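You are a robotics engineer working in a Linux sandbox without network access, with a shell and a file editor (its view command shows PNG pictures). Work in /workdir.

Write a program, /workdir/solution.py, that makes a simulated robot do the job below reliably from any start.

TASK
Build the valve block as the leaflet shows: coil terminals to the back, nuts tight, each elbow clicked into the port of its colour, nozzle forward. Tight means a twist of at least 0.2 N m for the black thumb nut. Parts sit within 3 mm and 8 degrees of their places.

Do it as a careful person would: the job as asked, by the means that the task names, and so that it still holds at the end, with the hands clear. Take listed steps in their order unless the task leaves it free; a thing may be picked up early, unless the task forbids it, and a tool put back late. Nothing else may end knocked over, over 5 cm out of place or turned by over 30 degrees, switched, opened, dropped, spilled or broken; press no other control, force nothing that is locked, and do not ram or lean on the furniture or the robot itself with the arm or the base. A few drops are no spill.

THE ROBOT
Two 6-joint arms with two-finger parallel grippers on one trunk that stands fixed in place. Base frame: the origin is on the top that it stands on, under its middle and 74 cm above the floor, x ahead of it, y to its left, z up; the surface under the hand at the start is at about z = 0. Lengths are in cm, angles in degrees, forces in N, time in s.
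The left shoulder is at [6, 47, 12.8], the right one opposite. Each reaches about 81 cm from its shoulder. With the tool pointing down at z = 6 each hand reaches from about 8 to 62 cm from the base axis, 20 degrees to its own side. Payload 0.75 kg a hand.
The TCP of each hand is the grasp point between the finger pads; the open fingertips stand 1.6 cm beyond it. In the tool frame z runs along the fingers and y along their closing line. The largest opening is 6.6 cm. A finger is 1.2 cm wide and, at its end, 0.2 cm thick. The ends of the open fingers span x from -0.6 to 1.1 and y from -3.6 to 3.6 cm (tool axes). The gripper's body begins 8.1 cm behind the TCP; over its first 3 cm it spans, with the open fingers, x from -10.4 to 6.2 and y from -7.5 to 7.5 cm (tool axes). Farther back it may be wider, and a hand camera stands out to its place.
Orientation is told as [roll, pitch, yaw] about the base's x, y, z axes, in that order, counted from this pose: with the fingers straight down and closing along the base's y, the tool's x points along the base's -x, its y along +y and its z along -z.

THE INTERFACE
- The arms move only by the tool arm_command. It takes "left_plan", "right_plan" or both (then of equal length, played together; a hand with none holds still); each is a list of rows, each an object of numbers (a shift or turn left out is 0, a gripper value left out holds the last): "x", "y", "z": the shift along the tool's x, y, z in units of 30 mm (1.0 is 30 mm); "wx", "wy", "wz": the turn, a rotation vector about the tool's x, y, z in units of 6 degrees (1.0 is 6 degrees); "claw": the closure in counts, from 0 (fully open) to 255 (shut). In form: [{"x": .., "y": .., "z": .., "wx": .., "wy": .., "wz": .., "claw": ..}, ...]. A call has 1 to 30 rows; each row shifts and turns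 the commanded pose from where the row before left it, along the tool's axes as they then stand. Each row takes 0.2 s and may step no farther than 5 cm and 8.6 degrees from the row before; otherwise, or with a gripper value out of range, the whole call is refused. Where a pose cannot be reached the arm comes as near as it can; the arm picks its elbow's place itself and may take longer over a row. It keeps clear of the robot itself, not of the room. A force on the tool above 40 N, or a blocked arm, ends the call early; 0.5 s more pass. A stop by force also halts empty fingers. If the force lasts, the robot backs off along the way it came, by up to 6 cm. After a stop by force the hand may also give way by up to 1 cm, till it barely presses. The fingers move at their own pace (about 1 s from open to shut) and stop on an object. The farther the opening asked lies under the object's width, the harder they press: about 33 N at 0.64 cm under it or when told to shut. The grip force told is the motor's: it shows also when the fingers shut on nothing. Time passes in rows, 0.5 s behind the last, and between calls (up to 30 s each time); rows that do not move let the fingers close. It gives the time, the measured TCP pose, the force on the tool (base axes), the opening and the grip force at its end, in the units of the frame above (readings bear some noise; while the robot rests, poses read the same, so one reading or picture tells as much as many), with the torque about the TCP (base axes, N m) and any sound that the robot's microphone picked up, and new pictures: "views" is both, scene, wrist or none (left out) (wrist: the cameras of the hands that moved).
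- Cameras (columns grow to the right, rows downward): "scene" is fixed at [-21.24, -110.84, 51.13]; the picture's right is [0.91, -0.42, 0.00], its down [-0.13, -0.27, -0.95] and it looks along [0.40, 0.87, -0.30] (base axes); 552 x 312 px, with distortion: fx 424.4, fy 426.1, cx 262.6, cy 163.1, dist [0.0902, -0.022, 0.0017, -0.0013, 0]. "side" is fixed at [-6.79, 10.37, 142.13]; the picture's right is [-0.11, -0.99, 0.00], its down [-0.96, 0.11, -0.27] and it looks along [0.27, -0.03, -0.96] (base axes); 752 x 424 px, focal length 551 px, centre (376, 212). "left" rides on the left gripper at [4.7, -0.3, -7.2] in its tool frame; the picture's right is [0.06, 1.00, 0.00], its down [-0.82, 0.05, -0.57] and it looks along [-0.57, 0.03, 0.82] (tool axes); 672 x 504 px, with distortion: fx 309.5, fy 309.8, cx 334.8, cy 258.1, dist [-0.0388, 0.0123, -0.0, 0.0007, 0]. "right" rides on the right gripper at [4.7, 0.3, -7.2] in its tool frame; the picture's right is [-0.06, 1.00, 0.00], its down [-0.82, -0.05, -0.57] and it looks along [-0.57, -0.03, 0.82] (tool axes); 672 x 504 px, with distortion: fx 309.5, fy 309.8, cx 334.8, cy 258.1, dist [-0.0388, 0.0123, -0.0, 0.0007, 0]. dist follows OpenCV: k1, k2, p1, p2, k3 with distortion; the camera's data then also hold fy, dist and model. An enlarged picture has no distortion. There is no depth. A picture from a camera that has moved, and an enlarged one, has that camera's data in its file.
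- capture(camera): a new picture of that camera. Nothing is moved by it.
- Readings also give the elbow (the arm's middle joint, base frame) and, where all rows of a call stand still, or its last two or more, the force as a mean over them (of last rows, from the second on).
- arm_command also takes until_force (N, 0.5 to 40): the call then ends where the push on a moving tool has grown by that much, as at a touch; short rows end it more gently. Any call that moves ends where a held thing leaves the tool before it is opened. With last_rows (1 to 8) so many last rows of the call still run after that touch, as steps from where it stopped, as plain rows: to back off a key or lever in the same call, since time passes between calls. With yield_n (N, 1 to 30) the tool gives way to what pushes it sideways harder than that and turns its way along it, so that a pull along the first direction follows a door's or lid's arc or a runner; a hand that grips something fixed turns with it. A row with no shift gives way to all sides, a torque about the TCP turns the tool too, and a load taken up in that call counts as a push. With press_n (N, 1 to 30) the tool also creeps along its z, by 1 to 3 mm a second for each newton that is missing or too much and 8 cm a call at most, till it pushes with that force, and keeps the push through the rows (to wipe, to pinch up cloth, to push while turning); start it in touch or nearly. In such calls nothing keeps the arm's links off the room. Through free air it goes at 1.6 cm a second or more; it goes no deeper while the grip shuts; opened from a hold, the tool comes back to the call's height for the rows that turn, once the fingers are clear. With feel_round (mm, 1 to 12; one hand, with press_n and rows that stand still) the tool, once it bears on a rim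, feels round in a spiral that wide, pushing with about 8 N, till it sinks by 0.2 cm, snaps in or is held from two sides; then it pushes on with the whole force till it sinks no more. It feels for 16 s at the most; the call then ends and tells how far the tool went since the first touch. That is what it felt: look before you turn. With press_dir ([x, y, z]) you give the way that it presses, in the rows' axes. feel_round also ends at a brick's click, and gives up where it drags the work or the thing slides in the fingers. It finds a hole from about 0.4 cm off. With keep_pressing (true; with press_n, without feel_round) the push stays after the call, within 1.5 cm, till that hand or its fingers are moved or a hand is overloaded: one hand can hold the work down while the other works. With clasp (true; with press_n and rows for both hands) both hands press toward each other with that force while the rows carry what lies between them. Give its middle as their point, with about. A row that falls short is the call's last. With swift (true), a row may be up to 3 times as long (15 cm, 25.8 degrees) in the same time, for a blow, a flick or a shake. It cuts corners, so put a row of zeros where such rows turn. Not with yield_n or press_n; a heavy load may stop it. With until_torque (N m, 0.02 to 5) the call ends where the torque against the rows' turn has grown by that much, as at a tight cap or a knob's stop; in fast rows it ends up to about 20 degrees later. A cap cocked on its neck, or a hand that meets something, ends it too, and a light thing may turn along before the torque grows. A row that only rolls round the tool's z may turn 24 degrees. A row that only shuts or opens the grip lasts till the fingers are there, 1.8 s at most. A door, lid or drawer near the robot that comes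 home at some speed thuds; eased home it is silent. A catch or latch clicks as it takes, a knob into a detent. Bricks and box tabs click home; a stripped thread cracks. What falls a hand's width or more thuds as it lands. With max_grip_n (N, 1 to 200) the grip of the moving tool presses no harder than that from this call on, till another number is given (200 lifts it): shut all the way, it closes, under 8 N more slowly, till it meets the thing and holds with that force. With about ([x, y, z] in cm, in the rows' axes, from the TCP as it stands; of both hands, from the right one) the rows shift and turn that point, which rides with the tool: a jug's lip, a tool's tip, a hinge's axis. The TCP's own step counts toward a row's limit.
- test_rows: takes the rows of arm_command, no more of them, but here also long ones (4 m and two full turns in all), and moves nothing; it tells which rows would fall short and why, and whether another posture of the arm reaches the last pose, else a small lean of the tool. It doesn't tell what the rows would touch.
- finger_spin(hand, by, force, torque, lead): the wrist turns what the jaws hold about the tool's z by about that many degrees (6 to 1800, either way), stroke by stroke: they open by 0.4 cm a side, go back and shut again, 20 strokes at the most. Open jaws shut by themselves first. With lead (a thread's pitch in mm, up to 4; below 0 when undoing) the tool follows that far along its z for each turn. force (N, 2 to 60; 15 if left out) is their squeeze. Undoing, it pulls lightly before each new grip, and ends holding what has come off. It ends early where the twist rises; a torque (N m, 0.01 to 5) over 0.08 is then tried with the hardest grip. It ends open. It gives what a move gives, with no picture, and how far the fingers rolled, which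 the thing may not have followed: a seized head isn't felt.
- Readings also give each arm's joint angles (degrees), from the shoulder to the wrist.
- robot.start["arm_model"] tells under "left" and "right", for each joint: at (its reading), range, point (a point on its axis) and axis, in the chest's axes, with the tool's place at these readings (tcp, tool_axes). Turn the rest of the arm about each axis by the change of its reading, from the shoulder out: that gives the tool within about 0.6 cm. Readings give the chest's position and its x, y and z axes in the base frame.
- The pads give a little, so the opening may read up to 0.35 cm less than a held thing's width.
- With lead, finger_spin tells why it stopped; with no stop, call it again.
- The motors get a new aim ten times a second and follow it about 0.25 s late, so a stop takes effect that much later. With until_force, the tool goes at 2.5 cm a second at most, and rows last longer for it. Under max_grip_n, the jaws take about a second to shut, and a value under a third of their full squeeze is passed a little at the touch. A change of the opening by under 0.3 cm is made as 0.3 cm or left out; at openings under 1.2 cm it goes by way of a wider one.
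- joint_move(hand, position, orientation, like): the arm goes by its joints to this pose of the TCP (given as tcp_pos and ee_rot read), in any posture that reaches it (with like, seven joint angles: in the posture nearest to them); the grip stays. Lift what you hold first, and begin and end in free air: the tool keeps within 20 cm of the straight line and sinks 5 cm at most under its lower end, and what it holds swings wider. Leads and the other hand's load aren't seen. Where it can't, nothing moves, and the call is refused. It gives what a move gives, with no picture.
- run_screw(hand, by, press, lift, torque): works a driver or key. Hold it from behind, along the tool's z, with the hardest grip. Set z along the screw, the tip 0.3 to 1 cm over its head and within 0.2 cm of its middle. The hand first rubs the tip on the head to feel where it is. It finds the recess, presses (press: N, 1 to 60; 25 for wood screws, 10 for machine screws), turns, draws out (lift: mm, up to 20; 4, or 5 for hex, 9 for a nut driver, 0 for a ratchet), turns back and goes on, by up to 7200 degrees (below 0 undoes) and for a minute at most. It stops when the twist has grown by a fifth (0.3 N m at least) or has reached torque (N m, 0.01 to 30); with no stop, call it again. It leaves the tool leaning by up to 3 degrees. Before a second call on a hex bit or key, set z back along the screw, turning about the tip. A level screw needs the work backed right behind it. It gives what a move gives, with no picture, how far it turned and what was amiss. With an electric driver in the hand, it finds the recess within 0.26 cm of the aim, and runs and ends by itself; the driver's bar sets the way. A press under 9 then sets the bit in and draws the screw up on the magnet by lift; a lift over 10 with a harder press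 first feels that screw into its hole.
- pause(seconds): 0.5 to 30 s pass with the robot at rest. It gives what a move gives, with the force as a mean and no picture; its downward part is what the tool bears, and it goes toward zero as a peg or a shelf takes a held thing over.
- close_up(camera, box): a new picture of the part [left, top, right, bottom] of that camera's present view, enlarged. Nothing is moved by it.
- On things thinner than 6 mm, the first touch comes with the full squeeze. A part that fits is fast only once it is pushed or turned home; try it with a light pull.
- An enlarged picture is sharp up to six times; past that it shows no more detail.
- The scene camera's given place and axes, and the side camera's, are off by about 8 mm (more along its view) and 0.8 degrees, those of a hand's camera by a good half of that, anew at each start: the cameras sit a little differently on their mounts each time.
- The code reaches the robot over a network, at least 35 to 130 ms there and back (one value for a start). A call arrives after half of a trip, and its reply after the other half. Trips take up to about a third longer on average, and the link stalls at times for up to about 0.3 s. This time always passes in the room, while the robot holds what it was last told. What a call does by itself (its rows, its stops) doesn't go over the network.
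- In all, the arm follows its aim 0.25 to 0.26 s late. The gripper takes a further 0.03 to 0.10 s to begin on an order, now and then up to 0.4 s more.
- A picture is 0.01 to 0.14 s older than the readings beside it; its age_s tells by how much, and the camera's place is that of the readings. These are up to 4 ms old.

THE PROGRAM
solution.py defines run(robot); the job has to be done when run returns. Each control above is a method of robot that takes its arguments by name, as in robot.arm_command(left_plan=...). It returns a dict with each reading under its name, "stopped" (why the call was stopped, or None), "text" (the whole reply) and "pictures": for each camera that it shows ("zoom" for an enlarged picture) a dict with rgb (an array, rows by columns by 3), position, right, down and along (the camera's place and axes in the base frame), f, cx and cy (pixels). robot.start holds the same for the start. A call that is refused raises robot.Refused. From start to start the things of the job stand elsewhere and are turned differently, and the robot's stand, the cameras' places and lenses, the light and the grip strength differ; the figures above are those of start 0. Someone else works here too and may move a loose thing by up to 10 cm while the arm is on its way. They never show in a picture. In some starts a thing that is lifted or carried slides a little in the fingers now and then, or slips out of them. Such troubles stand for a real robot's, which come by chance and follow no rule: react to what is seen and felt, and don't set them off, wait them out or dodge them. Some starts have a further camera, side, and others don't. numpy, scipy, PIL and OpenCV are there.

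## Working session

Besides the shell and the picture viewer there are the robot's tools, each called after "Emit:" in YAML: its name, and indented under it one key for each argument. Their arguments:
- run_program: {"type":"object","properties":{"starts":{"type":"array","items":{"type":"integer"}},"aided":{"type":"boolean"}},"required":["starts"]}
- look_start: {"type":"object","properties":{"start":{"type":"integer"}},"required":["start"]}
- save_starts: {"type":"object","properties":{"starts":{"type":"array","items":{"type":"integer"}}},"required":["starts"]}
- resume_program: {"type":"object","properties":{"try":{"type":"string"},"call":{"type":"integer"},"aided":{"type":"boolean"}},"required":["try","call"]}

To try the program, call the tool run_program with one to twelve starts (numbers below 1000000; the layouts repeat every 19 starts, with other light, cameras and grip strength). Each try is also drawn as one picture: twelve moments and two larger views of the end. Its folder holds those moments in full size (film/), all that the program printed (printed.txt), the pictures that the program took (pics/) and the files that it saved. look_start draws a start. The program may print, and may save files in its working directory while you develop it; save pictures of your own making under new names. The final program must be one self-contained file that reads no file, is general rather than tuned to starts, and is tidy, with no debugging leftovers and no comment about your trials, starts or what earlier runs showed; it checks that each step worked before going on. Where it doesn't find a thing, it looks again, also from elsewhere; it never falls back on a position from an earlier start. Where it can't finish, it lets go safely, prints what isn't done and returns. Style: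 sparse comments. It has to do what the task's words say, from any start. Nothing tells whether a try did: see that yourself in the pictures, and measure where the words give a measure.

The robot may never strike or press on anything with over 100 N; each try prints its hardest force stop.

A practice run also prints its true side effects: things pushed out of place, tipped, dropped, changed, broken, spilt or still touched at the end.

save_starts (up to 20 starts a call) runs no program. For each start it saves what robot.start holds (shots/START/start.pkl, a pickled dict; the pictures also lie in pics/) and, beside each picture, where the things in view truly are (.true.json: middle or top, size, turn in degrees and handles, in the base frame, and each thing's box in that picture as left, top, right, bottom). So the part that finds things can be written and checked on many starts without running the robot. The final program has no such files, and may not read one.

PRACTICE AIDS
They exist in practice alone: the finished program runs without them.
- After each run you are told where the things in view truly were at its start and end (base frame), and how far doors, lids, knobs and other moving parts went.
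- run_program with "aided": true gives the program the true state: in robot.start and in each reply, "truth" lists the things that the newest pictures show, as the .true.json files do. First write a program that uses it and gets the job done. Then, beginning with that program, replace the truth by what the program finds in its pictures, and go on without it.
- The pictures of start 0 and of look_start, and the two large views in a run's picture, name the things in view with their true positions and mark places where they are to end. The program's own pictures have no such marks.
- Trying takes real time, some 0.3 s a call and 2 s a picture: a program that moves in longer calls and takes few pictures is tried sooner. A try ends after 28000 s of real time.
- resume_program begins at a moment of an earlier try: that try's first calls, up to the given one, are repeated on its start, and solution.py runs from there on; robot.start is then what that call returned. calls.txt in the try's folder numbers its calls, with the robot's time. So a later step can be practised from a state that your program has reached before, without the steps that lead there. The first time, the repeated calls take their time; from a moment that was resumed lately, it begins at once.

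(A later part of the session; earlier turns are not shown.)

View /tmp/a.png

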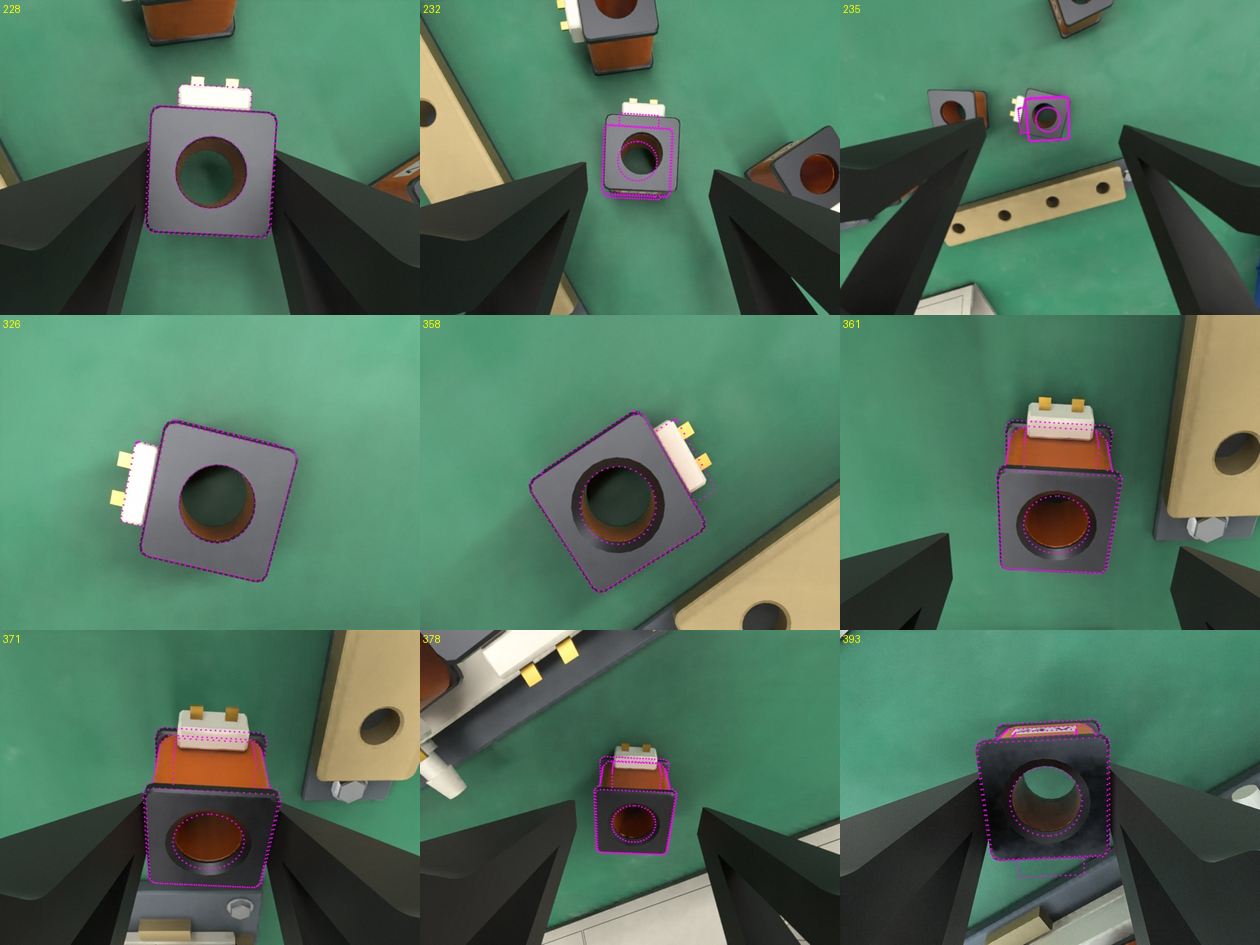

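```bash
cd /workdir/dev; ls; cat b2_things.py
```

```text
a_geo.py
b2_things.py
b_shape.py
ba1.pkl
ba1.py
ba2.pkl
ba2.py
ba3.py
bak
bak2
bak3
c2_find.py
c3_stray.py
c_view.py
cal.pkl
cal1.py
d2_ground.py
d_arm.py
dbg.py
dims.py
dims2.py
e1.py
e2.py
e3.py
e4.py
e_data.py
e_probe.py
ed.py
f_bench.py
found.pkl
found0.pkl
found1.pkl
found10.pkl
found11.pkl
found12.pkl
found13.pkl
found14.pkl
found15.pkl
found16.pkl
found17.pkl
found18.pkl
found2.pkl
found3.pkl
found4.pkl
found5.pkl
found6.pkl
found7.pkl
found8.pkl
found9.pkl
g_plan.py
h_job.py
kin.py
mk.sh
off.py
opt.json
sight.pkl
spy.py
strip.py
t1.py
t10.py
t11.py
t12.py
t13.py
t14.py
t15.py
t16.py
t17.py
t18.py
t19.py
t2.py
t20.py
t21.py
t22.py
t23.py
t24.py
t25.py
t26.py
t27.py
t28.py
t29.py
t3.py
t30.py
t31.py
t32.py
t33.py
t34.py
t35.py
t36.py
t37.py
t38.py
t39.py
t4.py
t40.py
t41.py
t42.py
t43.py
t44.py
t45.py
t46.py
t47.py
t48.py
t49.py
t5.py
t50.py
t51.py
t52.py
t6.py
t7.py
t8.py
t9.py
tv.py
vis0.py
x1.py
x10.py
x11.py
x2.py
x3.py
x4.py
x5.py
x6.py
x7.py
x8.py
x9.py


# ---------------------------------------------------------------- the things on the bench

TOP, PORT_X, TUBE_X, ROW, STUDS = 3.0, -2.45, 0.856, (6, 2, -2, -6), (9.6, -9.6)
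NUT_START, NUT_OPEN = 7.4, 4.4
NUT_GRIP = 7.95  # pads at this height hold the knob all the way down the thread
COLOURS = 'red', 'yellow', 'green', 'blue'
TIP, WIDE = 1.6, 6.62  # the fingertips' place along the tool, and their widest opening
PAD, BACK = np.array([0.3, 0, TIP - 0.5]), frame((0, 0, -3))


def block_shape(ports):
    solids = [lathe([(0.736, 0), (0.736, 2.64), (0.68, 2.7)], 'yellow', frame((TUBE_X, y, TOP))) for y in ROW]
    for y in STUDS:
        solids += [lathe(profile, 'any', frame((TUBE_X, y, 0)))
                   for profile in ([(0.7, TOP), (0.7, 5.8)], [(0.3, 5.8), (0.3, 8.3), (0.22, 8.4)])]
    marks = [(loop((PORT_X, y, TOP), r), ink) for y, colour in zip(ROW, ports)
             for r, ink in ((1.041, colour), (0.565, 'any'))]
    return Shape(solids, marks, 0.2)


BLOCK_BULK = [box((-5.1, 4), (-13.8, 13.8), (0, 1)), box((-4.8, 3.8), (-12.3, 12.3), (0, 1.9)),
              box((-3.9, 3.2), (-11.7, 11.7), (0, TOP)), box((3, 5.4), (-0.7, 0.7), (0, 2.3))]
RACK_BULK = [box((-1.55, 1.55), (-8.25, 8.25), (0, 1.8)), box((-1.5, 1.5), (-9.9, 9.9), (0, 0.9))]
TENT = [box((z / 2.8 - 0.9, 18.9 - z / 2.8), (-21.2, 21.2), (0, z + 1.5)) for z in np.arange(0, 26, 1.5)]
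MAST = [lathe([(r, 0), (r, z)], T=frame((x, 0, 0)))
        for x, r, z in ((0, 4.9, 7.5), (0, 3.3, 12), (-0.7, 2.2, 18), (-3.2, 2.2, 27), (-7.5, 3.5, 60))]
FEET = [lathe([(r, 0), (r, z)]) for r, z in ((11.5, 2), (8, 10), (5.5, 25))] + [box((-21, -5), (-7, 7), (0, 7))]
POSTS = [box((27, 60), y, (0, 70)) for y in ((54, 90), (-90, -54))]
HOLES = np.array([(0, y, 1.9) for y in (6.6, 2.2, -2.2, -6.6)])


class Grasp:
    """The hand's pose on a part. Some can only drag it; some are not square to its sides and only serve to shift it."""

    def __init__(self, kind, hand, width, cost, lifts=True, square=True):
        self.kind, self.hand, self.width, self.cost, self.lifts, self.square = kind, hand, width, cost, lifts, square

    @property
    def hold(self):
        return inv(self.hand)


class Look:
    """How a part shows in colour when it lies in one of some rests; the last patch is the one to search for."""

    def __init__(self, patches, rests=((rz(0), 0),), turns=range(0, 360, 15), below=0.0):
        self.patches, self.turns = patches, turns
        self.points = np.vstack([P for P, _ in patches])
        middle = (self.points.min(0) + self.points.max(0)) / 2
        self.radius, self.spread = norm(self.points - middle).max(), np.ptp(patches[-1][0], axis=0).max() / 4
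        poses = [frame(R=R) @ frame(-middle) for R, _ in rests]
        self.rests = [(raised(T, -at(T, self.points)[:, 2].min()), odd) for T, (_, odd) in zip(poses, rests)]
        self.height = at(self.rests[0][0], self.points)[:, 2].max() - below


class Kind:
    """A part's shape, its usual and its fallen look, and where it can be pinched."""

    def __init__(self, name, count, shape, looks, pinches=(), folds=1, white=None):
        self.name, self.count, self.shape, self.looks, self.white = name, count, shape, looks, white
        self.points, self.radius = looks[0].points, looks[0].radius
        self.middle = (self.points.min(0) + self.points.max(0)) / 2
        self.skin = np.vstack([self.points, along(self.points, 1)[0]])
        self.twins = frame(R=rz(np.arange(folds) * 360 / folds))
        self.grasps = [Grasp(self, frame(centre, R @ ry(tilt) @ rz(flip)) @ frame(-pad), *rest)
                       for centre, R, pad, *rest in pinches
                       for tilt in (175, 185, *range(0, 360, 10)) for flip in (0, 180)]

    def whiteness(self, view, pose):
        return 0 if self.white is None else view.read(view.rgb, at(pose, self.white)).min(1).mean() / 255


def plunger_kind():
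    body = lathe([(0.5, 0.45), (0.5, 2.68), (0.435, 2.75)])
    tip, top = lathe([(0.34, 0), (0.5, 0.2), (0.5, 0.45)], 'dark'), loop((0, 0, 2.75), 0.435)
    shape = Shape([body, tip], [(top, 'any'), (loop((0, 0, 2.68), 0.5), 'grey')], 0.05)
    upright = Look([(np.vstack([tip.points, body.points]), ''), (top, 'grey light')], turns=[0])
    lying = Look([(tip.points, 'dark'), (body.points, ''), (body.points * (0.6, 0.6, 1), 'grey light')],
                 [(ry(90), 0.1)], below=0.1)
    return Kind('plunger', 4, shape, [upright, lying],
                [((0, 0, 2.15), rz(0), PAD, 1, 0), ((0, 0, 2.15), rz(0), PAD + (0, 0, 0.3), 1, 2)], folds=24)


def coil_kind():
    flanges = [box((-1.4, 1.4), (-1.4, 1.4), z, 'dark', 0.14, 0.05) for z in ((0, 0.2), (2.6, 2.8))]
    body = box((-1.28, 1.28), (-1.28, 1.28), (0.2, 2.6), 'orange', 0.22)
    terminal = box((1.3, 1.9), (-0.8, 0.8), (1.7, 2.7), 'light')
    face = (loop((0, 0, 1.4), 0.795), 'dark'), (oblong((-1.35, 1.35), (-1.35, 1.35), 1.4, 0.1), 'light')
    marks = [(P * (1, s, s) + (0, 0, 1.4), ink) for s in (1, -1) for P, ink in face]
    label = oblong((0.94, 1.84), (-0.75, 0.75), 1.29) @ ry(-90).T
    patches = [(body.points, 'orange red wood dark grey'), (terminal.points, 'light wood yellow')]
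    patches += [(flange.points, 'dark grey orange red') for flange in flanges]
    sides = [(flange.points, 'dark grey') for flange in flanges]
    sides += [patches[1], (label, 'light grey wood'), (body.points, 'orange red')]
    lying = Look(sides, [(R, 0.03) for R in (rx(90), rx(-90), ry(-90), ry(73.6))], below=0.3)
    return Kind('coil', 4, Shape(flanges + [body, terminal], marks + [(label, 'light')]), [Look(patches), lying],
                [((0, 0, 2.3), rz(0), PAD, 2.8, 0), ((0.25, 0, 2.2), rz(90), PAD, 3.3, 4)],
                white=oblong((1.55, 1.75), (-0.5, 0.5), 2.7, 0.05))


def bar_kind():
    body = box((-1.1, 1.1), (-10.8, 10.8), (0, 0.9), 'any', 0.25, 0.04)
    top = oblong((-1.06, 1.06), (-10.76, 10.76), 0.9, 0.25)
    marks = [(loop((0, y, 0.9), 0.355 if y in STUDS else 0.5), 'dark') for y in STUDS + ROW]
    look = Look([(body.points, ''), (top, 'light grey dark')], turns=range(0, 180, 3))
    return Kind('bar', 1, Shape([body], marks + [(top, 'grey')], 0.15), [look],
                [((0, y, 0.65), rz(90), PAD, 2.2, abs(y) / 3, abs(y) < 4) for y in (0, 3, -3, 6, -6, 9, -9)], folds=2)


def nut_kind():
    rim = loop((0, 0, 1.5), 1.385 - 0.13 * np.abs(np.sin(np.arange(96) * np.pi / 12)) ** 1.4, 96)
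    knob, hub = Solid(np.vstack([rim, rim - (0, 0, 1.03)]), 'dark'), lathe([(0.7, 0), (0.7, 0.47)], 'dark')
    look = Look([(np.vstack([knob.points, hub.points]), ''), (rim, 'dark grey')], turns=(0, 15, 30))
    return Kind('nut', 2, Shape([knob, hub], [(rim, 'grey'), (loop((0, 0, 1.5), 0.355), 'dark')], 0.08), [look],
                [((0, 0, 1.1), rz(22.5), PAD * (0, 0, 1), 2.6, 0)], folds=8)


def elbow_kind(colour):
    nozzle = frame((0, 0, 1.1), ry(-90))
    solids = [box((-0.8, 0.8), (-0.8, 0.8), (0, 1.9), colour, 0.25, 0.25),
              lathe([(0.29, -1.4), (0.4, -1.25), (0.4, 0.1)], colour)]
    solids += [lathe(profile, colour, nozzle) for profile in (
        [(0.32, 0.7), (0.32, 1.4)], [(0.41, 1.3), (0.32, 1.8)], [(0.41, 1.8), (0.275, 2.4)])]
    look = Look([(solid.points, colour) for solid in solids[::-1]],
                [(rx(90), 0), (rx(-90), 0), (ry(90), 0.08), (rx(180), 0.12)], below=0.3)
    return Kind(colour + ' elbow', 1, Shape(solids, step=0.08), [look], [
        ((0, 0, 1), rz(0), PAD, 1.6, 0), ((-0.8, 0, 1.1), rz(90), PAD, 3.2, 0.5), ((0, 0, 0.25), rx(90), PAD, 3.3, 1)])


def rack_shape(pitch, bore, top):
    holes = [(loop((0, k * pitch, top), bore), 'dark') for k in (-1.5, -0.5, 0.5, 1.5)]
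    return Shape([], holes + [(oblong((-1.52, 1.52), (-1.5 * pitch - 1.68, 1.5 * pitch + 1.68), top), 'any')])


PLUNGER, COIL, BAR, NUT = plunger_kind(), coil_kind(), bar_kind(), nut_kind()
ELBOW_RACK, PLUNGER_RACK = rack_shape(4.4, 0.43, 1.8), rack_shape(4.2, 0.56, 1.4)
RACK = Kind('rack', 2, ELBOW_RACK,
            [Look([(RACK_BULK[0].points, ''), (ELBOW_RACK.marks[-1][0], 'wood')], turns=range(0, 180, 5))])
ELBOWS = {colour: elbow_kind(colour) for colour in COLOURS}


def fingers(opening):
    return [Solid(np.vstack([oblong((-0.2, 0.82), (0, 0.16), TIP), oblong((-1.83, 1.74), (0.445, 2.2), -3.05)])
                  * (1, s, 1) + (0, s * opening / 2, 0), 'dark') for s in (1, -1)]


def finger_roots(opening):
    return [Solid(np.vstack([oblong((-1.9, 1.8), (0.4, 2.3), -3), oblong((-2.6, 2.6), (0.5, 5.5), -4.2),
                             oblong((-2.6, 3.4), (0.5, 5.5), -7)]) * (1, s, 1) + (0, s * opening / 2, 0))
            for s in (1, -1)]


def hand_points(opening):
    """Points on the fingers, and on the rest of the hand."""
    half = opening / 2
    tips = [(x, s * (half + y), TIP - d) for s in (1, -1) for d in (0, 0.5, 1, 1.7, 2.6, 3.6, 4.6)
            for x in np.linspace(-0.22 - 0.35 * d, 0.8 + 0.2 * d, 3) for y in (0.1 * d, 0.16 + 0.42 * d)]
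    body = [(x, s * (half + y), -5) for s in (1, -1) for x in (-2.4, 0.4, 3.3) for y in (0.5, 2.2, 4)]
    body += [(x, y, -8.1) for x in (-2.2, 2.2) for y in np.linspace(-7.5, 7.5, 9)]
    body += [(x, y, z) for y in (-2.4, -0.8, 0.8, 2.4) for x, z in (
        (4, -7.3), (5.5, -7.3), (6.3, -8.4), (-5, -10), (-8, -9.8), (-10.6, -9.4), (-11.4, -12.3))]
    return np.array(tips), np.vstack([body] + [loop((0, 0, z), 4.5, 10) for z in (-13, -18, -23)])
```

```bash
cd /workdir/dev; cat g_plan.py
```

```text
# ---------------------------------------------------------------- choosing grasps

class Place:
    """A pose to let go of a part in. It lies `depth` down a hole or pin of the fixture, and then falls by `drop`."""

    def __init__(self, pose, fixture=None, depth=0.0, drop=0.0, lean=52, cost=0.0, final=False, near=False):
        self.pose, self.fixture, self.depth, self.drop = pose, fixture, depth, drop
        self.lean, self.cost, self.final, self.near = lean, cost, final, near


def column(things, name):
    return np.array([getattr(thing, name) for thing in things])


class Plan:
    """The cheapest way for a part to one of its seats, put down for new grasps where that helps."""

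    def __init__(self, arms, bench, thing, used, direct):
        self.arms, self.bench, self.thing, self.kind, self.used = arms, bench, thing, thing.kind, used
        self.ground, self.seats = bench.ground(thing), bench.vacancies(thing.kind)
        self.firm = [grasp for grasp in self.kind.grasps if grasp.lifts]
        self.consider(self.seats, self.firm)
        if self.cost > 7 and not direct:
            self.consider(self.seats + self.stops(), self.firm)
        if self.cost > 25 and not direct:
            shifts = list(self.shifts()) if self.kind is BAR else []
            self.consider(self.places + shifts, self.firm + list(self.slanting()))

    def slanting(self):
        """Grasps for a part that lies awkwardly: they lean sideways, and stay high enough to clear the mat."""
        for grasp, slant in itertools.product(self.kind.grasps, (0, 6, -6, 12, -12)):
            H = self.thing.pose @ grasp.hand @ frame(PAD, rx(slant)) @ frame(-PAD)
            lift = max(0.05 - at(H, hand_points(grasp.width + 1)[0])[:, 2].min(), 0) if H[2, 2] < -0.6 else np.inf
            if lift < 0.45:
                cost = grasp.cost + abs(slant) / 3 + 5 * lift + 4 * grasp.lifts
                yield Grasp(self.kind, inv(self.thing.pose) @ raised(H, lift), grasp.width, cost, grasp.lifts, False)

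    def shifts(self):
        """Places that the part can be dragged to, straight over bare mat."""
        start, middle = self.thing.pose, frame(self.thing.middle)
        for dx, dy, yaw in itertools.product(range(-8, 9, 4), range(-8, 9, 4), range(-40, 41, 20)):
            end = frame((dx, dy, 0)) @ middle @ frame(R=rz(yaw)) @ inv(middle) @ start
            if self.clear([between(start, end, t) for t in (0.2, 0.4, 0.6, 0.8)], 1) and self.clear([end], 2):
                yield Place(end, cost=4 + norm([dx, dy, yaw / 5]) / 4, near=True)

    def clear(self, poses, level):
        return all(self.ground.height(level, at(T, self.kind.skin)).max() == 0 for T in poses)

    def costs(self, places, grasps, leeway=0):
        """For each arm, place, twin pose of the part and grasp: what it costs to work there."""
        if len(places) > 20:
            return np.hstack([self.costs(places[i:i + 20], grasps, leeway) for i in range(0, len(places), 20)])
        hands = (column(places, 'pose')[:, None] @ self.kind.twins)[:, :, None] @ column(grasps, 'hand')
        leans, finals, near, depths = (column(places, name)[:, None, None]
                                       for name in ('lean', 'final', 'near', 'depth'))
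        unturned = np.arange(len(self.kind.twins))[:, None] == 0
        tilt = np.degrees(np.arccos(np.clip(-hands[..., 2, 2], -1, 1)))
        allowed = np.where(column(grasps, 'lifts'), column(grasps, 'square') | (depths == 0), near & unturned)
        allowed = allowed & (tilt < leans + leeway)
        openings = np.broadcast_to(column(grasps, 'width') + np.where(finals, 0.4, 1.0), tilt.shape)
        costs = np.full((len(self.arms),) + tilt.shape, np.inf)
        for opening in np.unique(openings[allowed]):
            chosen = allowed & (openings == opening)
            H = hands[chosen]
            cost = np.array([np.max([arm.strain(T) for T in (H, H @ BACK, raised(H, 2))], 0) for arm in self.arms])
            for i in np.array_split(np.flatnonzero(np.isfinite(cost).any(0)), len(H) // 2000 + 1):
                cost[:, i] += np.maximum(self.ground.cramp(H[i], opening), self.ground.cramp(H[i] @ BACK, opening))
            costs[:, chosen] = cost + (tilt[chosen] / 25) ** 2
        return costs + finals * (1 + hands[..., 0, 0])

    def consider(self, places, grasps):
        takes = self.costs([Place(self.thing.pose, near=True)], grasps)[:, 0]
        firm, finals = column(grasps, 'square'), column(places, 'final')
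        useful = firm | np.isfinite(takes).any((0, 1))
        self.places, self.choices = places, list(itertools.compress(grasps, useful))
        table = self.costs(places, self.choices).min(2) + column(self.choices, 'cost')
        tries = np.array([[[self.used.count((arm, grasp)) for grasp in self.choices]] for arm in self.arms])
        self.values = np.where(finals, column(places, 'cost'), np.inf)
        for _ in range(4):
            onward = (table + self.values[:, None]).min(1, keepdims=True) + 3 * tries
            self.values = np.where(finals, 0, (table + onward)[..., firm[useful]].min((0, 2))) + column(places, 'cost')
        self.totals = takes[..., useful] + onward

    @property
    def cost(self):
        return self.totals.min()

    def stops(self, drop=0.0):
        """Bare spots of the mat, and holes, where the part can be put down on its way."""
        kind, spots = self.kind, []
        rests = [(rest, odd) for look in kind.looks[:1 + self.bench.tumbled] for rest, odd in look.rests[:3]]
        for spot in sorted(itertools.product(range(14, 46, 2), range(-36, 37, 2)), key=lambda p: abs(p[1])):
            if all(norm(np.subtract(spot, other)) > 7 for other in spots) and self.bench.bare(self.ground, spot, 3.5):
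                spots.append(spot)
        stops = [Place(frame((*spot, drop), rz(yaw)) @ rest, drop=drop, cost=4 + 40 * odd)
                 for spot in spots for rest, odd in rests
                 for yaw in range(0, 360 // len(kind.twins) if rest[2, 2] > 0.9 else 360, 30)]
        stops = [stop for stop in stops if self.clear([stop.pose], 2)]
        if kind in ELBOWS.values():
            others = [thing.middle for thing in self.bench.loose + self.bench.built if thing is not self.thing]
            stops += [place for place in self.bench.holes(kind)
                      if all(norm(place.pose[:2, 3] - other[:2]) > 2.5 for other in others)]
        return stops

    def grasps(self):
        """The best grasps, in turn: the arm, the part's twin pose and the grasp."""
        totals = self.totals.copy()
        for _ in range(40):
            a, t, g = best = np.unravel_index(np.argmin(totals), totals.shape)
            if np.isfinite(totals[best]):
                totals[best] = np.inf
                yield self.arms[a], self.thing.pose @ self.kind.twins[t], self.choices[g]
        raise Trouble('no grasp brings the %s to its seat' % self.kind.name)

    def destinations(self, arm, seats=True):
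        """The best places for the part as it lies in the hand, in turn, and its pose at each."""
        for drop in None, 0, 0.6, 1.2:
            if drop is not None:
                self.consider(self.seats + self.stops(drop), self.firm)
            costs = self.costs(self.places, [arm.load], 8)[self.arms.index(arm), ..., 0]
            costs += self.values[:, None].clip(max=99)
            costs[column(self.places, 'final') & (not seats)] = np.inf
            for _ in range(8):
                i, t = best = np.unravel_index(np.argmin(costs), costs.shape)
                if np.isfinite(costs[best]):
                    costs[best] = np.inf
                    yield self.places[i], self.places[i].pose @ self.kind.twins[t]
        raise Trouble('there is nowhere to put the %s' % self.kind.name)
```

```bash
cd /workdir/dev; cat f_bench.py
```

```text
class Thing:
    """A part on the bench. If a hand put it there, `left` tells the place and the pose that it was let go in."""

    def __init__(self, kind, pose, score=1.0, guesses=(), left=None):
        self.kind, self.pose, self.score, self.guesses = kind, pose, score, list(guesses)
        self.left, self.sure = left, left is not None

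    @property
    def middle(self):
        return at(self.pose, self.kind.middle)

    def covers(self, point):
        rim = cv2.convexHull(np.float32(at(self.pose, self.kind.points)[:, :2]))
        return cv2.pointPolygonTest(rim, (float(point[0]), float(point[1])), True) > -0.3


class Bench:
    """What stands where: the fixed things, the loose parts and the parts that are built in."""

    def __init__(self, shoulders):
        self.shoulders, self.loose, self.built, self.tumbled = shoulders, [], [], False
        self.fixed, self.racks, self.boxes, self.first_views = [], [], [], []
        self.block = self.ports = self.shape = self.mat = self.hidden = None

    def find_block(self, rings):
        for four in itertools.combinations(sorted(rings, key=lambda ring: -ring[1][1]), 4):
            colours, P = zip(*four)
            steps = np.diff(P, axis=0)
            if len(set(colours)) == 4 and np.abs(norm(steps) - 4).max() < 0.6 and np.ptp(steps, axis=0).max() < 0.5:
                R = rz(heading(steps.sum(0)) + 90)
                self.block = frame(np.mean(P, 0) - R @ (PORT_X, 0, TOP), R)
                self.ports, self.shape = colours, block_shape(colours)
        return self.block is not None

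    def sight_block(self, view):
        """Notes how the block lies before the camera, for the arm's calibration."""
        ports = {colour: (PORT_X, y, TOP) for colour, y in zip(self.ports, ROW) if colour != 'yellow'}
        rings = [(ports[colour], view.pixels(p)) for colour, p in find_rings(view)
                 if colour in ports and norm(at(self.block, ports[colour]) - p) < 5]
        if len(rings) > 1:
            (P, uv), spread = zip(*rings), np.array([3, 3, 1, 2, 2, 5])
            pose = self.block @ twist(least_squares(
                lambda d: np.r_[(view.pixels(at(self.block @ twist(d), P)) - uv).ravel(), d / spread], np.zeros(6)).x)
            fit = Fit([view], self.shape, pose, spread, 0.5, pose)
            if fit.score > 0.4:
                sureness = weighting(fit.info[:6, :6] / 4, [0.03] * 3 + [0.1] * 3)
                view.arm.sightings.append((view.q, inv(view.pose) @ fit.pose, sureness))

    def chart(self, views):
        """Finds the leaflet and the racks. Whatever else hides a wide piece of the mat counts as a box."""
        self.fixed = [(self.block, BLOCK_BULK + POSTS + self.shape.solids), (np.eye(4), MAST)]
        self.fixed += [(frame(p * (1, 1, 0)), FEET) for p in self.shoulders]
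        for view in views:
            view.label()
        bare = share(views, 'mat', 0) > 0.05
        self.fixed.append((find_tent(bare, self.block), TENT))
        self.boxes, self.racks = [], []
        free = self.ground().height(1, GRID) < 0.5
        small, large = (cv2.getStructuringElement(cv2.MORPH_ELLIPSE, (n, n)) for n in (33, 61))
        hidden = cv2.dilate(cv2.morphologyEx(np.uint8(~bare & free), cv2.MORPH_OPEN, small), np.ones((9, 9)))
        hidden = cv2.morphologyEx(hidden, cv2.MORPH_CLOSE, large)
        within = (np.abs(GRID - self.block[:2, 3]) < (34, 56)).all(-1) & (GRID[..., 0] > -8)
        self.mat, self.hidden = free & within & (hidden == 0), hidden.copy()
        hidden[:int((12 - CORNER[0]) / CELL)] = 0
        rims = cv2.findContours(hidden, cv2.RETR_EXTERNAL, cv2.CHAIN_APPROX_SIMPLE)[0]
        self.boxes = [(CORNER + CELL * rim[:, 0, ::-1], 10) for rim in rims]
        self.screen(views)
        fits = [[Fit(nearest(views, rack.middle), shape, rack.pose, [0.5, 0.5, 0.1, 0.1, 0.1, 3], 0.6)
                 for shape in (ELBOW_RACK, PLUNGER_RACK)] for rack in self.search(views, [RACK], [])[:2]]
        fits.sort(key=lambda pair: pair[1].score - pair[0].score)
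        self.racks = [pair[i].pose for i, pair in enumerate(fits)]
        for T, end in itertools.product(self.racks, (-9, 9)):  # a rack's bolts look like plungers
            self.mat &= norm(GRID - at(T, (0, end, 0))[:2]) > 1.3

    def ground(self, without=None, floor=0.0):
        groups = self.fixed + [(T, RACK_BULK) for T in self.racks]
        groups += [(thing.pose, thing.kind.shape.solids) for thing in self.loose + self.built if thing is not without]
        return Ground(self.boxes + [outline for group in groups for outline in outlines(*group)], floor)

    def screen(self, views):
        groups = self.fixed + [(thing.pose, thing.kind.shape.solids) for thing in self.built]
        for view in views:
            view.label([(T, solid) for T, solids in groups for solid in solids])
            for z in np.arange(0, 10, 1.5):
                back = np.linalg.inv(view.homography((*CORNER, z), CELL))
                hidden = cv2.warpPerspective(self.hidden, back, view.size, flags=EXACT, borderValue=int(z == 0))
                view.labels[hidden > 0] = 0

    def bare(self, ground, spot, radius):
        disc = loop((*spot, 0), np.linspace(0, radius, 5).repeat(16), 80)
        cells = np.int32((disc[:, :2] - CORNER) / CELL)
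        return ground.height(0, disc).max() == 0 and self.mat[tuple(cells.T)].all()

    def place(self, x, y, z, depth, yaw=0, final=True, **options):
        return Place(self.block @ frame((x, y, z), rz(yaw)), (self.shape, self.block), depth, final=final, **options)

    def seats(self, kind):
        if kind is PLUNGER:
            return [self.place(TUBE_X, y, TOP + 1.4, 1.3, drop=1.3) for y in ROW]
        if kind is COIL:
            return [self.place(TUBE_X, y, TOP + 0.4, 2.3, drop=0.4) for y in ROW]
        if kind is BAR:
            return [self.place(TUBE_X, 0, 5.9, 2.5, drop=0.1, lean=25)]
        if kind is NUT:
            return [self.place(TUBE_X, y, NUT_START, 1, drop=0.7, lean=35) for y in STUDS]
        return [self.place(*self.port(kind), 1.4)]

    def vacancies(self, kind):
        taken = [thing.pose[:2, 3] for thing in self.built if thing.kind is kind]
        return [seat for seat in self.seats(kind) if all(norm(seat.pose[:2, 3] - p) > 1 for p in taken)]

    def port(self, kind):
        return PORT_X, ROW[self.ports.index(kind.name.split()[0])], TOP

    def holes(self, kind):
        """Where an elbow can stand: in its rack or, if the arms share no other place, loosely in another port."""
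        holes = [Place(frame(hole, rz(yaw)), (ELBOW_RACK, rack), 1.3, cost=2)
                 for rack in self.racks[:1] for hole in at(rack, HOLES) for yaw in range(0, 360, 30)]
        return holes + [self.place(PORT_X, y, TOP + 0.4, 1, yaw, False, cost=12) for y, colour in zip(ROW, self.ports)
                        if kind is not ELBOWS[colour] for yaw in (-60, -30, 0, 30, 60)]

    def search(self, views, kinds, known, region=True):
        """The things of these kinds that the pictures show, the surest first."""
        found = []
        for kind, look in [(kind, look) for kind in kinds for look in kind.looks[:1 + self.tumbled]]:
            evidence = share(views, look.patches[-1][1], look.height) * (self.mat & region)
            sharp, blunt = (cv2.GaussianBlur(evidence, (0, 0), k * look.spread / CELL) for k in (1, 3))
            spots = [spot for spot in peaks(sharp - blunt, 0.05, look.radius)
                     if not any(thing.covers(spot) for thing in known)]
            for spot in spots[:2 * kind.count + 4]:
                options = match(look, spot, views, look.rests, 0.6 + look.spread * 0.6)
                for hole in at(self.racks[0], HOLES) if kind in ELBOWS.values() and self.racks else ():
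                    if norm(hole[:2] - spot) < 2.5:
                        options += match(look, hole[:2], views, [(frame((0, 0, hole[2])), 0)], 0.4)
                if options:
                    options.sort(key=lambda option: -option[0])
                    found.append(Thing(kind, options[0][1], options[0][0], options))
        kept = []
        for thing in sorted(found, key=lambda thing: -thing.score):
            rivals = [other for other in known + kept if other.covers(thing.middle)]
            if not rivals and thing.score > 0.45:
                kept.append(thing)
            elif rivals and rivals[0].kind is thing.kind:
                rivals[0].guesses = sorted(rivals[0].guesses + thing.guesses, key=lambda guess: -guess[0])
        return kept

    def update(self, views, centre=(0, 0), radius=200):
        """Brings the loose parts round a point up to date with the pictures."""
        self.screen(views)
        for view in views:
            racks = view.silhouette([(T, solid) for T in self.racks for solid in RACK_BULK])
            view.labels[racks & among(view.labels, 'dark wood')] = LABELS.index('mat')
        region = norm(GRID - centre[:2]) < radius + 2
        known = [thing for thing in self.loose if norm(thing.middle[:2] - centre[:2]) > radius
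                 or not any(view.read(view.labels, at(thing.pose, thing.kind.points)).all() for view in views)]
        for kinds in [BAR], [COIL, NUT, *ELBOWS.values()], [PLUNGER]:
            known += self.search(views, kinds, known, region)
        self.loose = known

    def find_strays(self, views, kind):
        """Notes parts that lie on the block or against it: outlines that the first pictures did not show."""
        for view in views:
            view.screens += [(self.block, solid) for solid in self.shape.solids]
            view.screens += [(thing.pose, solid) for thing in self.built for solid in thing.kind.shape.solids]
            view.label()
        ground, found = self.ground(), []
        for y in -10, 0, 10:
            spots = at(self.block, np.mgrid[-7:7:0.2, y - 5:y + 5:0.2, :1].reshape(3, -1).T)
            spots[:, 2] = ground.height(0, spots)
            for pose in match_edges(kind, spots[(spots[:, 2] < 0.5) | (spots[:, 2] > TOP - 0.5)], views)[:8]:
                fit = Fit(views, kind.shape, pose, [0.3, 0.3, 0.3, 8, 8, 8], 0.3)
                before = nearest(self.first_views, pose[:3, 3]) or views
                old = Fit(before, kind.shape, fit.pose, [0.1, 0.1, 0.1, 1, 1, 1], 0.15)
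                found.append(((fit.score - old.score) * fit.count / (fit.count + 100), fit.pose))
        for score, pose in sorted(found, key=lambda pair: -pair[0]):
            thing = Thing(kind, pose, 1 + score)
            if score > 0.33 and not any(other.covers(thing.middle) for other in self.loose):
                note('stray', kind.name, score, at(inv(self.block), thing.middle), rotvec(pose[:3, :3]))
                thing.sure = True
                self.loose.append(thing)
```

```bash
cd /workdir/dev; sed -n 1,330p h_job.py
```

```text
# ---------------------------------------------------------------- the job

SURVEY = [(22, 14, 0, 0), (38, 22, 0, 0), (48, 38, 0, 0), (27, 40, 0, 0), (14, 30, 0, 15), (9, 16, -5, 25)]
ASPECTS = [(0, 0, 0, 20), (35, -15, 0, 17), (-40, 10, 15, 17), (-85, 0, 0, 19), (0, -25, -15, 16), (-20, -10, 30, 18)]
LOOKS = np.array([rz(yaw) @ ry(pitch) @ rx(roll) @ DOWN for yaw in range(-180, 180, 20)
                  for pitch in range(-30, 46, 15) for roll in range(-30, 31, 15)])


class Job:
    def __init__(self, robot):
        self.robot, self.clicked = robot, set()
        self.arms = [Arm(robot, side, self.clicked) for side in ('left', 'right')]
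        self.bench = Bench([arm.chain.shoulder for arm in self.arms])
        self.ground, self.tried, self.used, self.tight = Ground([], 24), [], [], 0
        self.plan = self.placing = self.trouble = None

    def park(self, arm):
        goal = tool((24, 38 * arm.sign, 28))
        if norm((arm.pose - goal)[:3, 3]) > 4:
            arm.travel(goal, self.ground, WIDE)

    def use(self, arm):
        self.park(self.arms[arm is self.arms[0]])
        return arm

    def survey(self, aside=0):
        views = []
        for arm, (x, y, yaw, pitch) in itertools.product(self.arms, SURVEY):
            pose = tool((x - aside / 2, (y + aside) * arm.sign, 28), (yaw + 3 * aside) * arm.sign, pitch)
            self.use(arm).travel(pose, self.ground, WIDE)
            views.append(arm.look())
        return views

    def calibrate(self, views):
        for view in views:
            self.bench.sight_block(view)
        for arm in self.arms:
            if arm.sightings:
                self.bench.block = arm.calibrate(self.bench.block, arm is self.arms[0])

    def circle_block(self, arm):
        """Looks at the block from several sides."""
        target = at(self.bench.block, (-1, 2 * arm.sign, TOP))
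        sideways = rz(heading(target - arm.chain.shoulder))[:, 1]
        for yaw, pitch, roll, distance in ASPECTS:
            R = np.array([rot(-lean * sideways) @ rz(yaw * arm.sign) @ ry(k * pitch) @ rx(k * roll * arm.sign) @ DOWN
                          for k in (1, 0.6, 0.2) for lean in (0, 8, 16, 24)])
            poses = frame(target - R @ at(arm.mount, (0, -0.35 * distance, distance)), R)
            for pose in poses[np.isfinite(arm.strain(poses)) & self.ground.free(poses, WIDE)][:1]:
                self.use(arm).travel(pose, self.ground, WIDE)
                yield arm.look()

    def prepare(self):
        """Finds the block, calibrates both arms on it and maps the bench."""
        for arm in self.arms:
            arm.move(arm.within_reach(raised(arm.pose, max(28 - arm.pose[2, 3], 0.1))))
        views = []
        for aside in 0, 3, 6:
            views += self.survey(aside)
            if any(self.bench.find_block(find_rings(view)) for view in views):
                break
        else:
            raise Trouble('the manifold is not in sight')
        self.calibrate(views)
        self.bench.chart([view.arm.register(view) for view in views])
        self.ground = self.bench.ground(floor=4)
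        for arm in self.arms:
            for view in self.circle_block(arm):
                self.calibrate([view])
                views.append(view)
            arm.sight_fingers([view for view in views if view.arm is arm][2:5])
        self.bench.chart([view.arm.register(view) for view in views])
        self.bench.update(views)
        self.bench.first_views = nearest(views, self.bench.block[:3, 3], 12)
        self.ground = self.bench.ground(floor=3)

    def view(self, point, distance=17):
        """A picture down on a point, from the arm that gets there best."""
        options = []
        for arm in self.arms:
            ray = at(arm.mount, (0, -0.25 * distance, distance))
            poses = frame(point - LOOKS @ ray, LOOKS)
            slant = 1 + (LOOKS @ (ray - arm.mount[:3, 3]))[:, 2] / distance
            cost = arm.strain(poses) + 10 * slant + np.abs(arm.joints(poses)[0] - arm.q).max(1) / 150
            cost += 0.08 * (norm(point - arm.chain.shoulder) + np.where(self.ground.free(poses, WIDE), 0, np.inf))
            options += zip(cost, itertools.repeat(arm), poses)
        for cost, arm, pose in sorted(options, key=lambda option: option[0])[:60:3]:
            if np.isfinite(cost) and self.use(arm).travel(pose, self.ground, WIDE):
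                return arm.look()
        raise Trouble('no view of the point %s' % point.round())

    def inspect(self, thing):
        """The part as a near look shows it, or None if it is not there."""
        self.bench.loose.remove(thing)
        if thing.left and thing.left[0].depth and self.confirm(None, thing.kind, *thing.left):
            return None
        view, kind = self.view(thing.middle), thing.kind
        self.bench.update([view], thing.middle, 6 + kind.radius)
        near = [other for other in self.bench.loose if other.kind is kind and norm(other.middle - thing.middle) < 3]
        if not near:
            note('gone', kind.name, thing.middle); show(view)
            self.bench.update([self.view(thing.middle, 28)], thing.middle, 14)
            return None
        thing, tried, count = near[0], [], 9 if self.bench.tumbled else 5
        view = view.arm.look(thing.middle, np.clip(11 / kind.radius, 1, 4))
        for score, guess in thing.guesses:
            if len(tried) < count and all(norm(offset(guess, other)[3:]) > 40 for _, other in tried):
                tried.append((score, guess))
        fits = [(score, Fit([view], kind.shape, guess, [0.5, 0.5, 0.1, 0.3, 0.3, 10], 0.4)) for score, guess in tried]
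        _, best = max(fits, key=lambda pair: 2 * pair[0] + pair[1].score + kind.whiteness(view, pair[1].pose))
        note('inspect', kind.name, thing.middle, ' '.join('%.2f/%.2f/%.1f' % (s, f.score, kind.whiteness(view, f.pose)) for s, f in fits), best.moved); show(view, (kind.shape, best.pose))
        if best.score < 0.25:
            self.bench.loose.remove(thing)
            return None
        thing.pose = best.pose
        return thing

    def search_block(self, kind):
        self.bench.find_strays([self.view(at(self.bench.block, (-1, y, TOP)), 20) for y in (-6, 0, 6)], kind)

    def next_part(self, kind):
        def promise(thing):
            return thing.score - 0.2 * sum(norm(thing.middle - spot) < 2 for other, spot in self.tried if other is kind)

        searches = [3, None, -3]
        for _ in range(12):
            least = 0.2 * len(searches) - 0.2
            things = [thing for thing in self.bench.loose if thing.kind is kind and promise(thing) > least]
            if things:
                thing = max(things, key=promise)
                thing = thing if thing.sure else self.inspect(thing)
                if thing:
                    self.tried.append((kind, thing.middle))
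                    thing.sure = False
                    return thing
            elif searches:
                aside, self.bench.tumbled = searches.pop(0), True
                if aside:
                    self.bench.update(self.survey(aside))
                else:
                    self.search_block(kind)
        raise Trouble('the %s is out of sight or out of reach' % kind.name)

    def pick(self, plan):
        thing, kind = plan.thing, plan.kind
        for arm, pose, grasp in plan.grasps():
            goal = pose @ grasp.hand
            opening = min(grasp.width + np.array([1.8, 1.4, 1]), key=lambda w: plan.ground.cramp(goal[None], w)[0])
            if self.use(arm).travel(goal @ BACK, self.ground, opening, [goal]):
                break
        self.used.append((arm, grasp))
        arm.part = kind
        note('pick', arm.side, 'cost', plan.cost, 'tilt', np.degrees(np.arccos(-goal[2, 2])), 'width', grasp.width, opening, grasp.lifts, grasp.square)
        view = arm.look(at(pose, kind.middle), np.clip(6 / kind.radius, 1, 4))
        fit = Fit([view], kind.shape, pose, [0.4, 0.4, 0.1, 0.3, 0.3, 5], 0.6)
        note('hover', fit.score, fit.moved); show(view, (kind.shape, fit.pose))
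        if fit.score < 0.3:
            raise Trouble('the %s is not where it was' % kind.name)
        goal = raised(fit.pose @ grasp.hand, 0 if grasp.square else -0.15)
        near = goal @ frame((0, 0, at(grasp.hold, kind.points)[:, 2].min().clip(0, TIP) - TIP - 0.3))
        arm.move(near)
        arm.settle(near, 0.15, 0.25, 1.5, 3, PAD)
        arm.move(goal, 0.3)
        arm.settle(goal, 0.2, 0.15, 1.5, 2, PAD)
        if arm.force[2] > 7:
            arm.push(3)
        miss = offset(goal, arm.pose)
        arm.grip(0)
        note('gripped', miss, arm.opening, grasp.width, arm.force)
        if arm.reply['stopped'] or not -0.4 < arm.opening - grasp.width < 0.2:
            arm.grip(opening)
            arm.move(arm.pose @ BACK)
            raise Trouble('the fingers did not get the %s' % kind.name)
        self.bench.loose.remove(thing)
        arm.load = Grasp(kind, grasp.hand @ twist(miss * (1, 0, 1, 0, 1, 0)), grasp.width, 0, grasp.lifts, grasp.square)
        arm.last_seen = thing.middle
        return arm

    def lift(self, arm, plan):
        """Raises the part. Where it binds in a hole, it is rubbed loose."""
        goal = arm.within_reach(raised(arm.pose, 3))
        for _ in range(5):
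            if arm.move(goal, until_force=20):
                return
            arm.check_grip()
            note('BINDS', arm.force)
            arm.push(-4)
            arm.stir(PAD, 0.2, 3)
        arm.push(0)
        arm.release(plan.ground)
        raise Trouble('the %s is stuck' % plan.kind.name)

    def drag(self, arm, plan):
        _, pose = next(plan.destinations(arm))
        note('drag', offset(plan.thing.pose, pose))
        arm.move(raised(pose @ arm.load.hand, 0.2), 0.3)
        arm.check_grip()
        arm.release(plan.ground)
        arm.last_seen = None
        self.bench.loose.append(Thing(plan.kind, pose))

    def sight_load(self, arm):
        """Finds how the part lies between the fingers."""
        arm.check_grip()
        kind, hold = arm.load.kind, arm.load.hold
        view = arm.look(at(arm.pose @ hold, kind.middle), np.clip(5 / kind.radius, 1, 4))
        if kind in ELBOWS.values():
            view.ignore(at(self.bench.block, loop(self.bench.port(kind), 1.3)))
        pads, spread = view.hand @ frame(PAD), [0.3, 0.03, 0.2, 0.5 if arm.load.square else 4, 3, 0.5]
        fit = Fit([view], kind.shape, view.hand @ hold, spread, 0.3, pads)
        if fit.score < 0.5:
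            tilts = (0, 5, -5) + (12, -12, 25, -25) * (kind is not NUT)  # a nut's outline fits many tilts
            slides = [pads @ frame((x, 0, z), ry(tilt)) @ frame(-PAD) @ hold
                      for x, z in ((0, 0), (0.5, 0.3), (-0.5, -0.3)) for tilt in tilts]
            best = max((Fit([view], kind.shape, T, spread, 0.3, pads) for T in slides), key=lambda fit: fit.score)
            note('slid?', fit.score, best.score, offset(pads, best.pose @ inv(hold) @ frame(PAD)))
            fit = best if best.score > fit.score + 0.1 else fit
        for _ in range(3):
            if np.abs(fit.moved[:6] / spread).max() > 2:
                fit = Fit([view], kind.shape, fit.pose, spread, 0.3, pads)
        note('in hand', fit.score, fit.moved); show(view, (kind.shape, fit.pose))
        if fit.score > 0.25:
            arm.load.hand = inv(fit.pose) @ view.hand
        arm.last_seen = at(arm.pose, PAD)

    def sight_place(self, view, place, pose):
        """The pose for the part, as this picture shows the block or the rack."""
        if place.fixture is None:
            return pose
        (shape, T), screens, load = place.fixture, view.screens, view.arm.load
        things = self.bench.built + self.bench.loose + ([Thing(load.kind, view.hand @ load.hold)] if load else [])
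        view.screens = screens + [(thing.pose, solid) for thing in things for solid in thing.kind.shape.solids]
        fit = Fit([view], shape, T, [0.15, 0.15, 0.1, 0.3, 0.3, 0.5], 0.3, frame(pose[:3, 3]))
        view.screens = screens
        note('target', fit.score, fit.count, fit.moved); show(view, (shape, fit.pose))
        return fit.pose @ inv(T) @ pose if fit.score > 0.4 else pose

    def put(self, arm, plan, seats=True):
        load, kind = arm.load, plan.kind
        for _ in range(3):
            hand = load.hand
            for place, pose in plan.destinations(arm, seats):
                if arm.travel(raised(pose, place.depth + 1.5) @ hand, self.ground, then=[pose @ hand]):
                    break
            note('put', 'final' if place.final else 'stop', pose[:3, 3], place.depth, place.cost)
            self.sight_load(arm)
            if norm(offset(hand, load.hand)[3:]) < 5:
                break
        self.placing = place, pose
        if place.depth:
            self.thread(arm, place, pose)
        else:
            arm.move(pose @ load.hand)
        self.leave(arm, plan, place, pose)

    def swivel(self, arm, plan):
        """Turns the nozzle of an elbow that is clicked in forward again."""
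        seat = plan.seats[0]
        self.placing = seat, seat.pose
        goal = frame((arm.pose @ arm.load.hold)[:3, 3], seat.pose[:3, :3]) @ arm.load.hand
        arm.move(goal, 0.3)
        arm.settle(goal, 0.3, 0.3, 1.5, 2, PAD)
        self.leave(arm, plan, seat, seat.pose)

    def leave(self, arm, plan, place, pose):
        kind = plan.kind
        if place.final and kind in ELBOWS.values():
            self.click(arm)
        if place.depth:
            arm.push(2)
        arm.release(plan.ground)
        note('released', arm.opening, arm.force)
        self.placing = None
        if not self.confirm(None if kind in self.clicked else arm, kind, place, pose):
            raise Trouble('the %s is not where it was put' % kind.name)
        arm.last_seen = None

    def sight_left(self, arm, kind, place, pose):
        """By how much a part that was left at a place stands too high and is turned; None if it is not there."""
        for distance in (None, 15) if arm else (15, 19):
            view = self.view(pose[:3, 3], distance) if distance else arm.look(at(pose, kind.middle), 1.5)
            rest = raised(self.sight_place(view, place, pose), -place.drop)
            if kind is PLUNGER and place.final:
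                note('plugged', plugged(view, at(rest, (0, 0, 2.65)))); show(view)
                if plugged(view, at(rest, (0, 0, 2.65))):
                    return 0, 0
                continue
            starts = [(dz, 0) for dz in {0, (place.drop + 0.4) * place.final}]
            if place.depth and kind in ELBOWS.values():
                starts += [(0, yaw) for yaw in range(20, 360, 20) if distance]
                view.screens.append((rest, box((-0.6, 0.6), (-0.6, 0.6), (-2, -0.05))))
            spread, foot = [0.1, 0.1, 0.3, 1, 1, 10], frame(rest[:3, 3])
            fits = [(Fit([view], kind.shape, rest @ frame((0, 0, dz), rz(yaw)), spread, 0.4, foot), yaw)
                    for dz, yaw in starts]
            fit, _ = max(fits, key=lambda pair: pair[0].score - 0.1 * (pair[1] > 0))
            note('left', kind.name, fit.score, offset(rest, fit.pose)[[2, 5]], fit.moved, np.array([f.score for f, _ in fits])); show(view, (kind.shape, fit.pose))
            if fit.score > 0.35:
                return offset(rest, fit.pose)[[2, 5]] * (place.final, place.depth > 0)
        return None

    def confirm(self, arm, kind, place, pose):
        """Looks whether the part stands at a place, and notes it as built in or as loose."""
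        seen = self.sight_left(arm, kind, place, pose)
        if seen is None:
            return False
        (height, yaw), rest = seen, raised(pose, -place.drop)
        fast = kind in self.clicked and abs(yaw) < 5 if kind in ELBOWS.values() else kind is NUT or height < 0.3
        if place.final and fast:
            self.bench.built.append(Thing(kind, rest))
            self.used.clear()
        else:
            self.bench.loose.append(Thing(kind, rest @ frame((0, 0, height), rz(yaw)), left=(place, pose)))
        return True

    def thread(self, arm, place, pose):
        """Gets the part into its hole or onto its pin, with a new look for each try."""
        for _ in range(3):
            aim = self.sight_place(arm.look(), place, pose)
            if self.insert(arm, aim @ arm.load.hand, place.depth):
                return
            arm.push(0)
            for height in 4, 1.5:  # it may have tilted in the fingers
                arm.move(arm.within_reach(raised(pose, place.depth + height) @ arm.load.hand), 0.3)
                self.sight_load(arm)
        raise Trouble('the %s does not go in' % arm.load.kind.name)

    def insert(self, arm, goal, depth):
        """Lowers the part into or onto its seat. Where it bears on the rim, it is rubbed round till it sinks."""
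```

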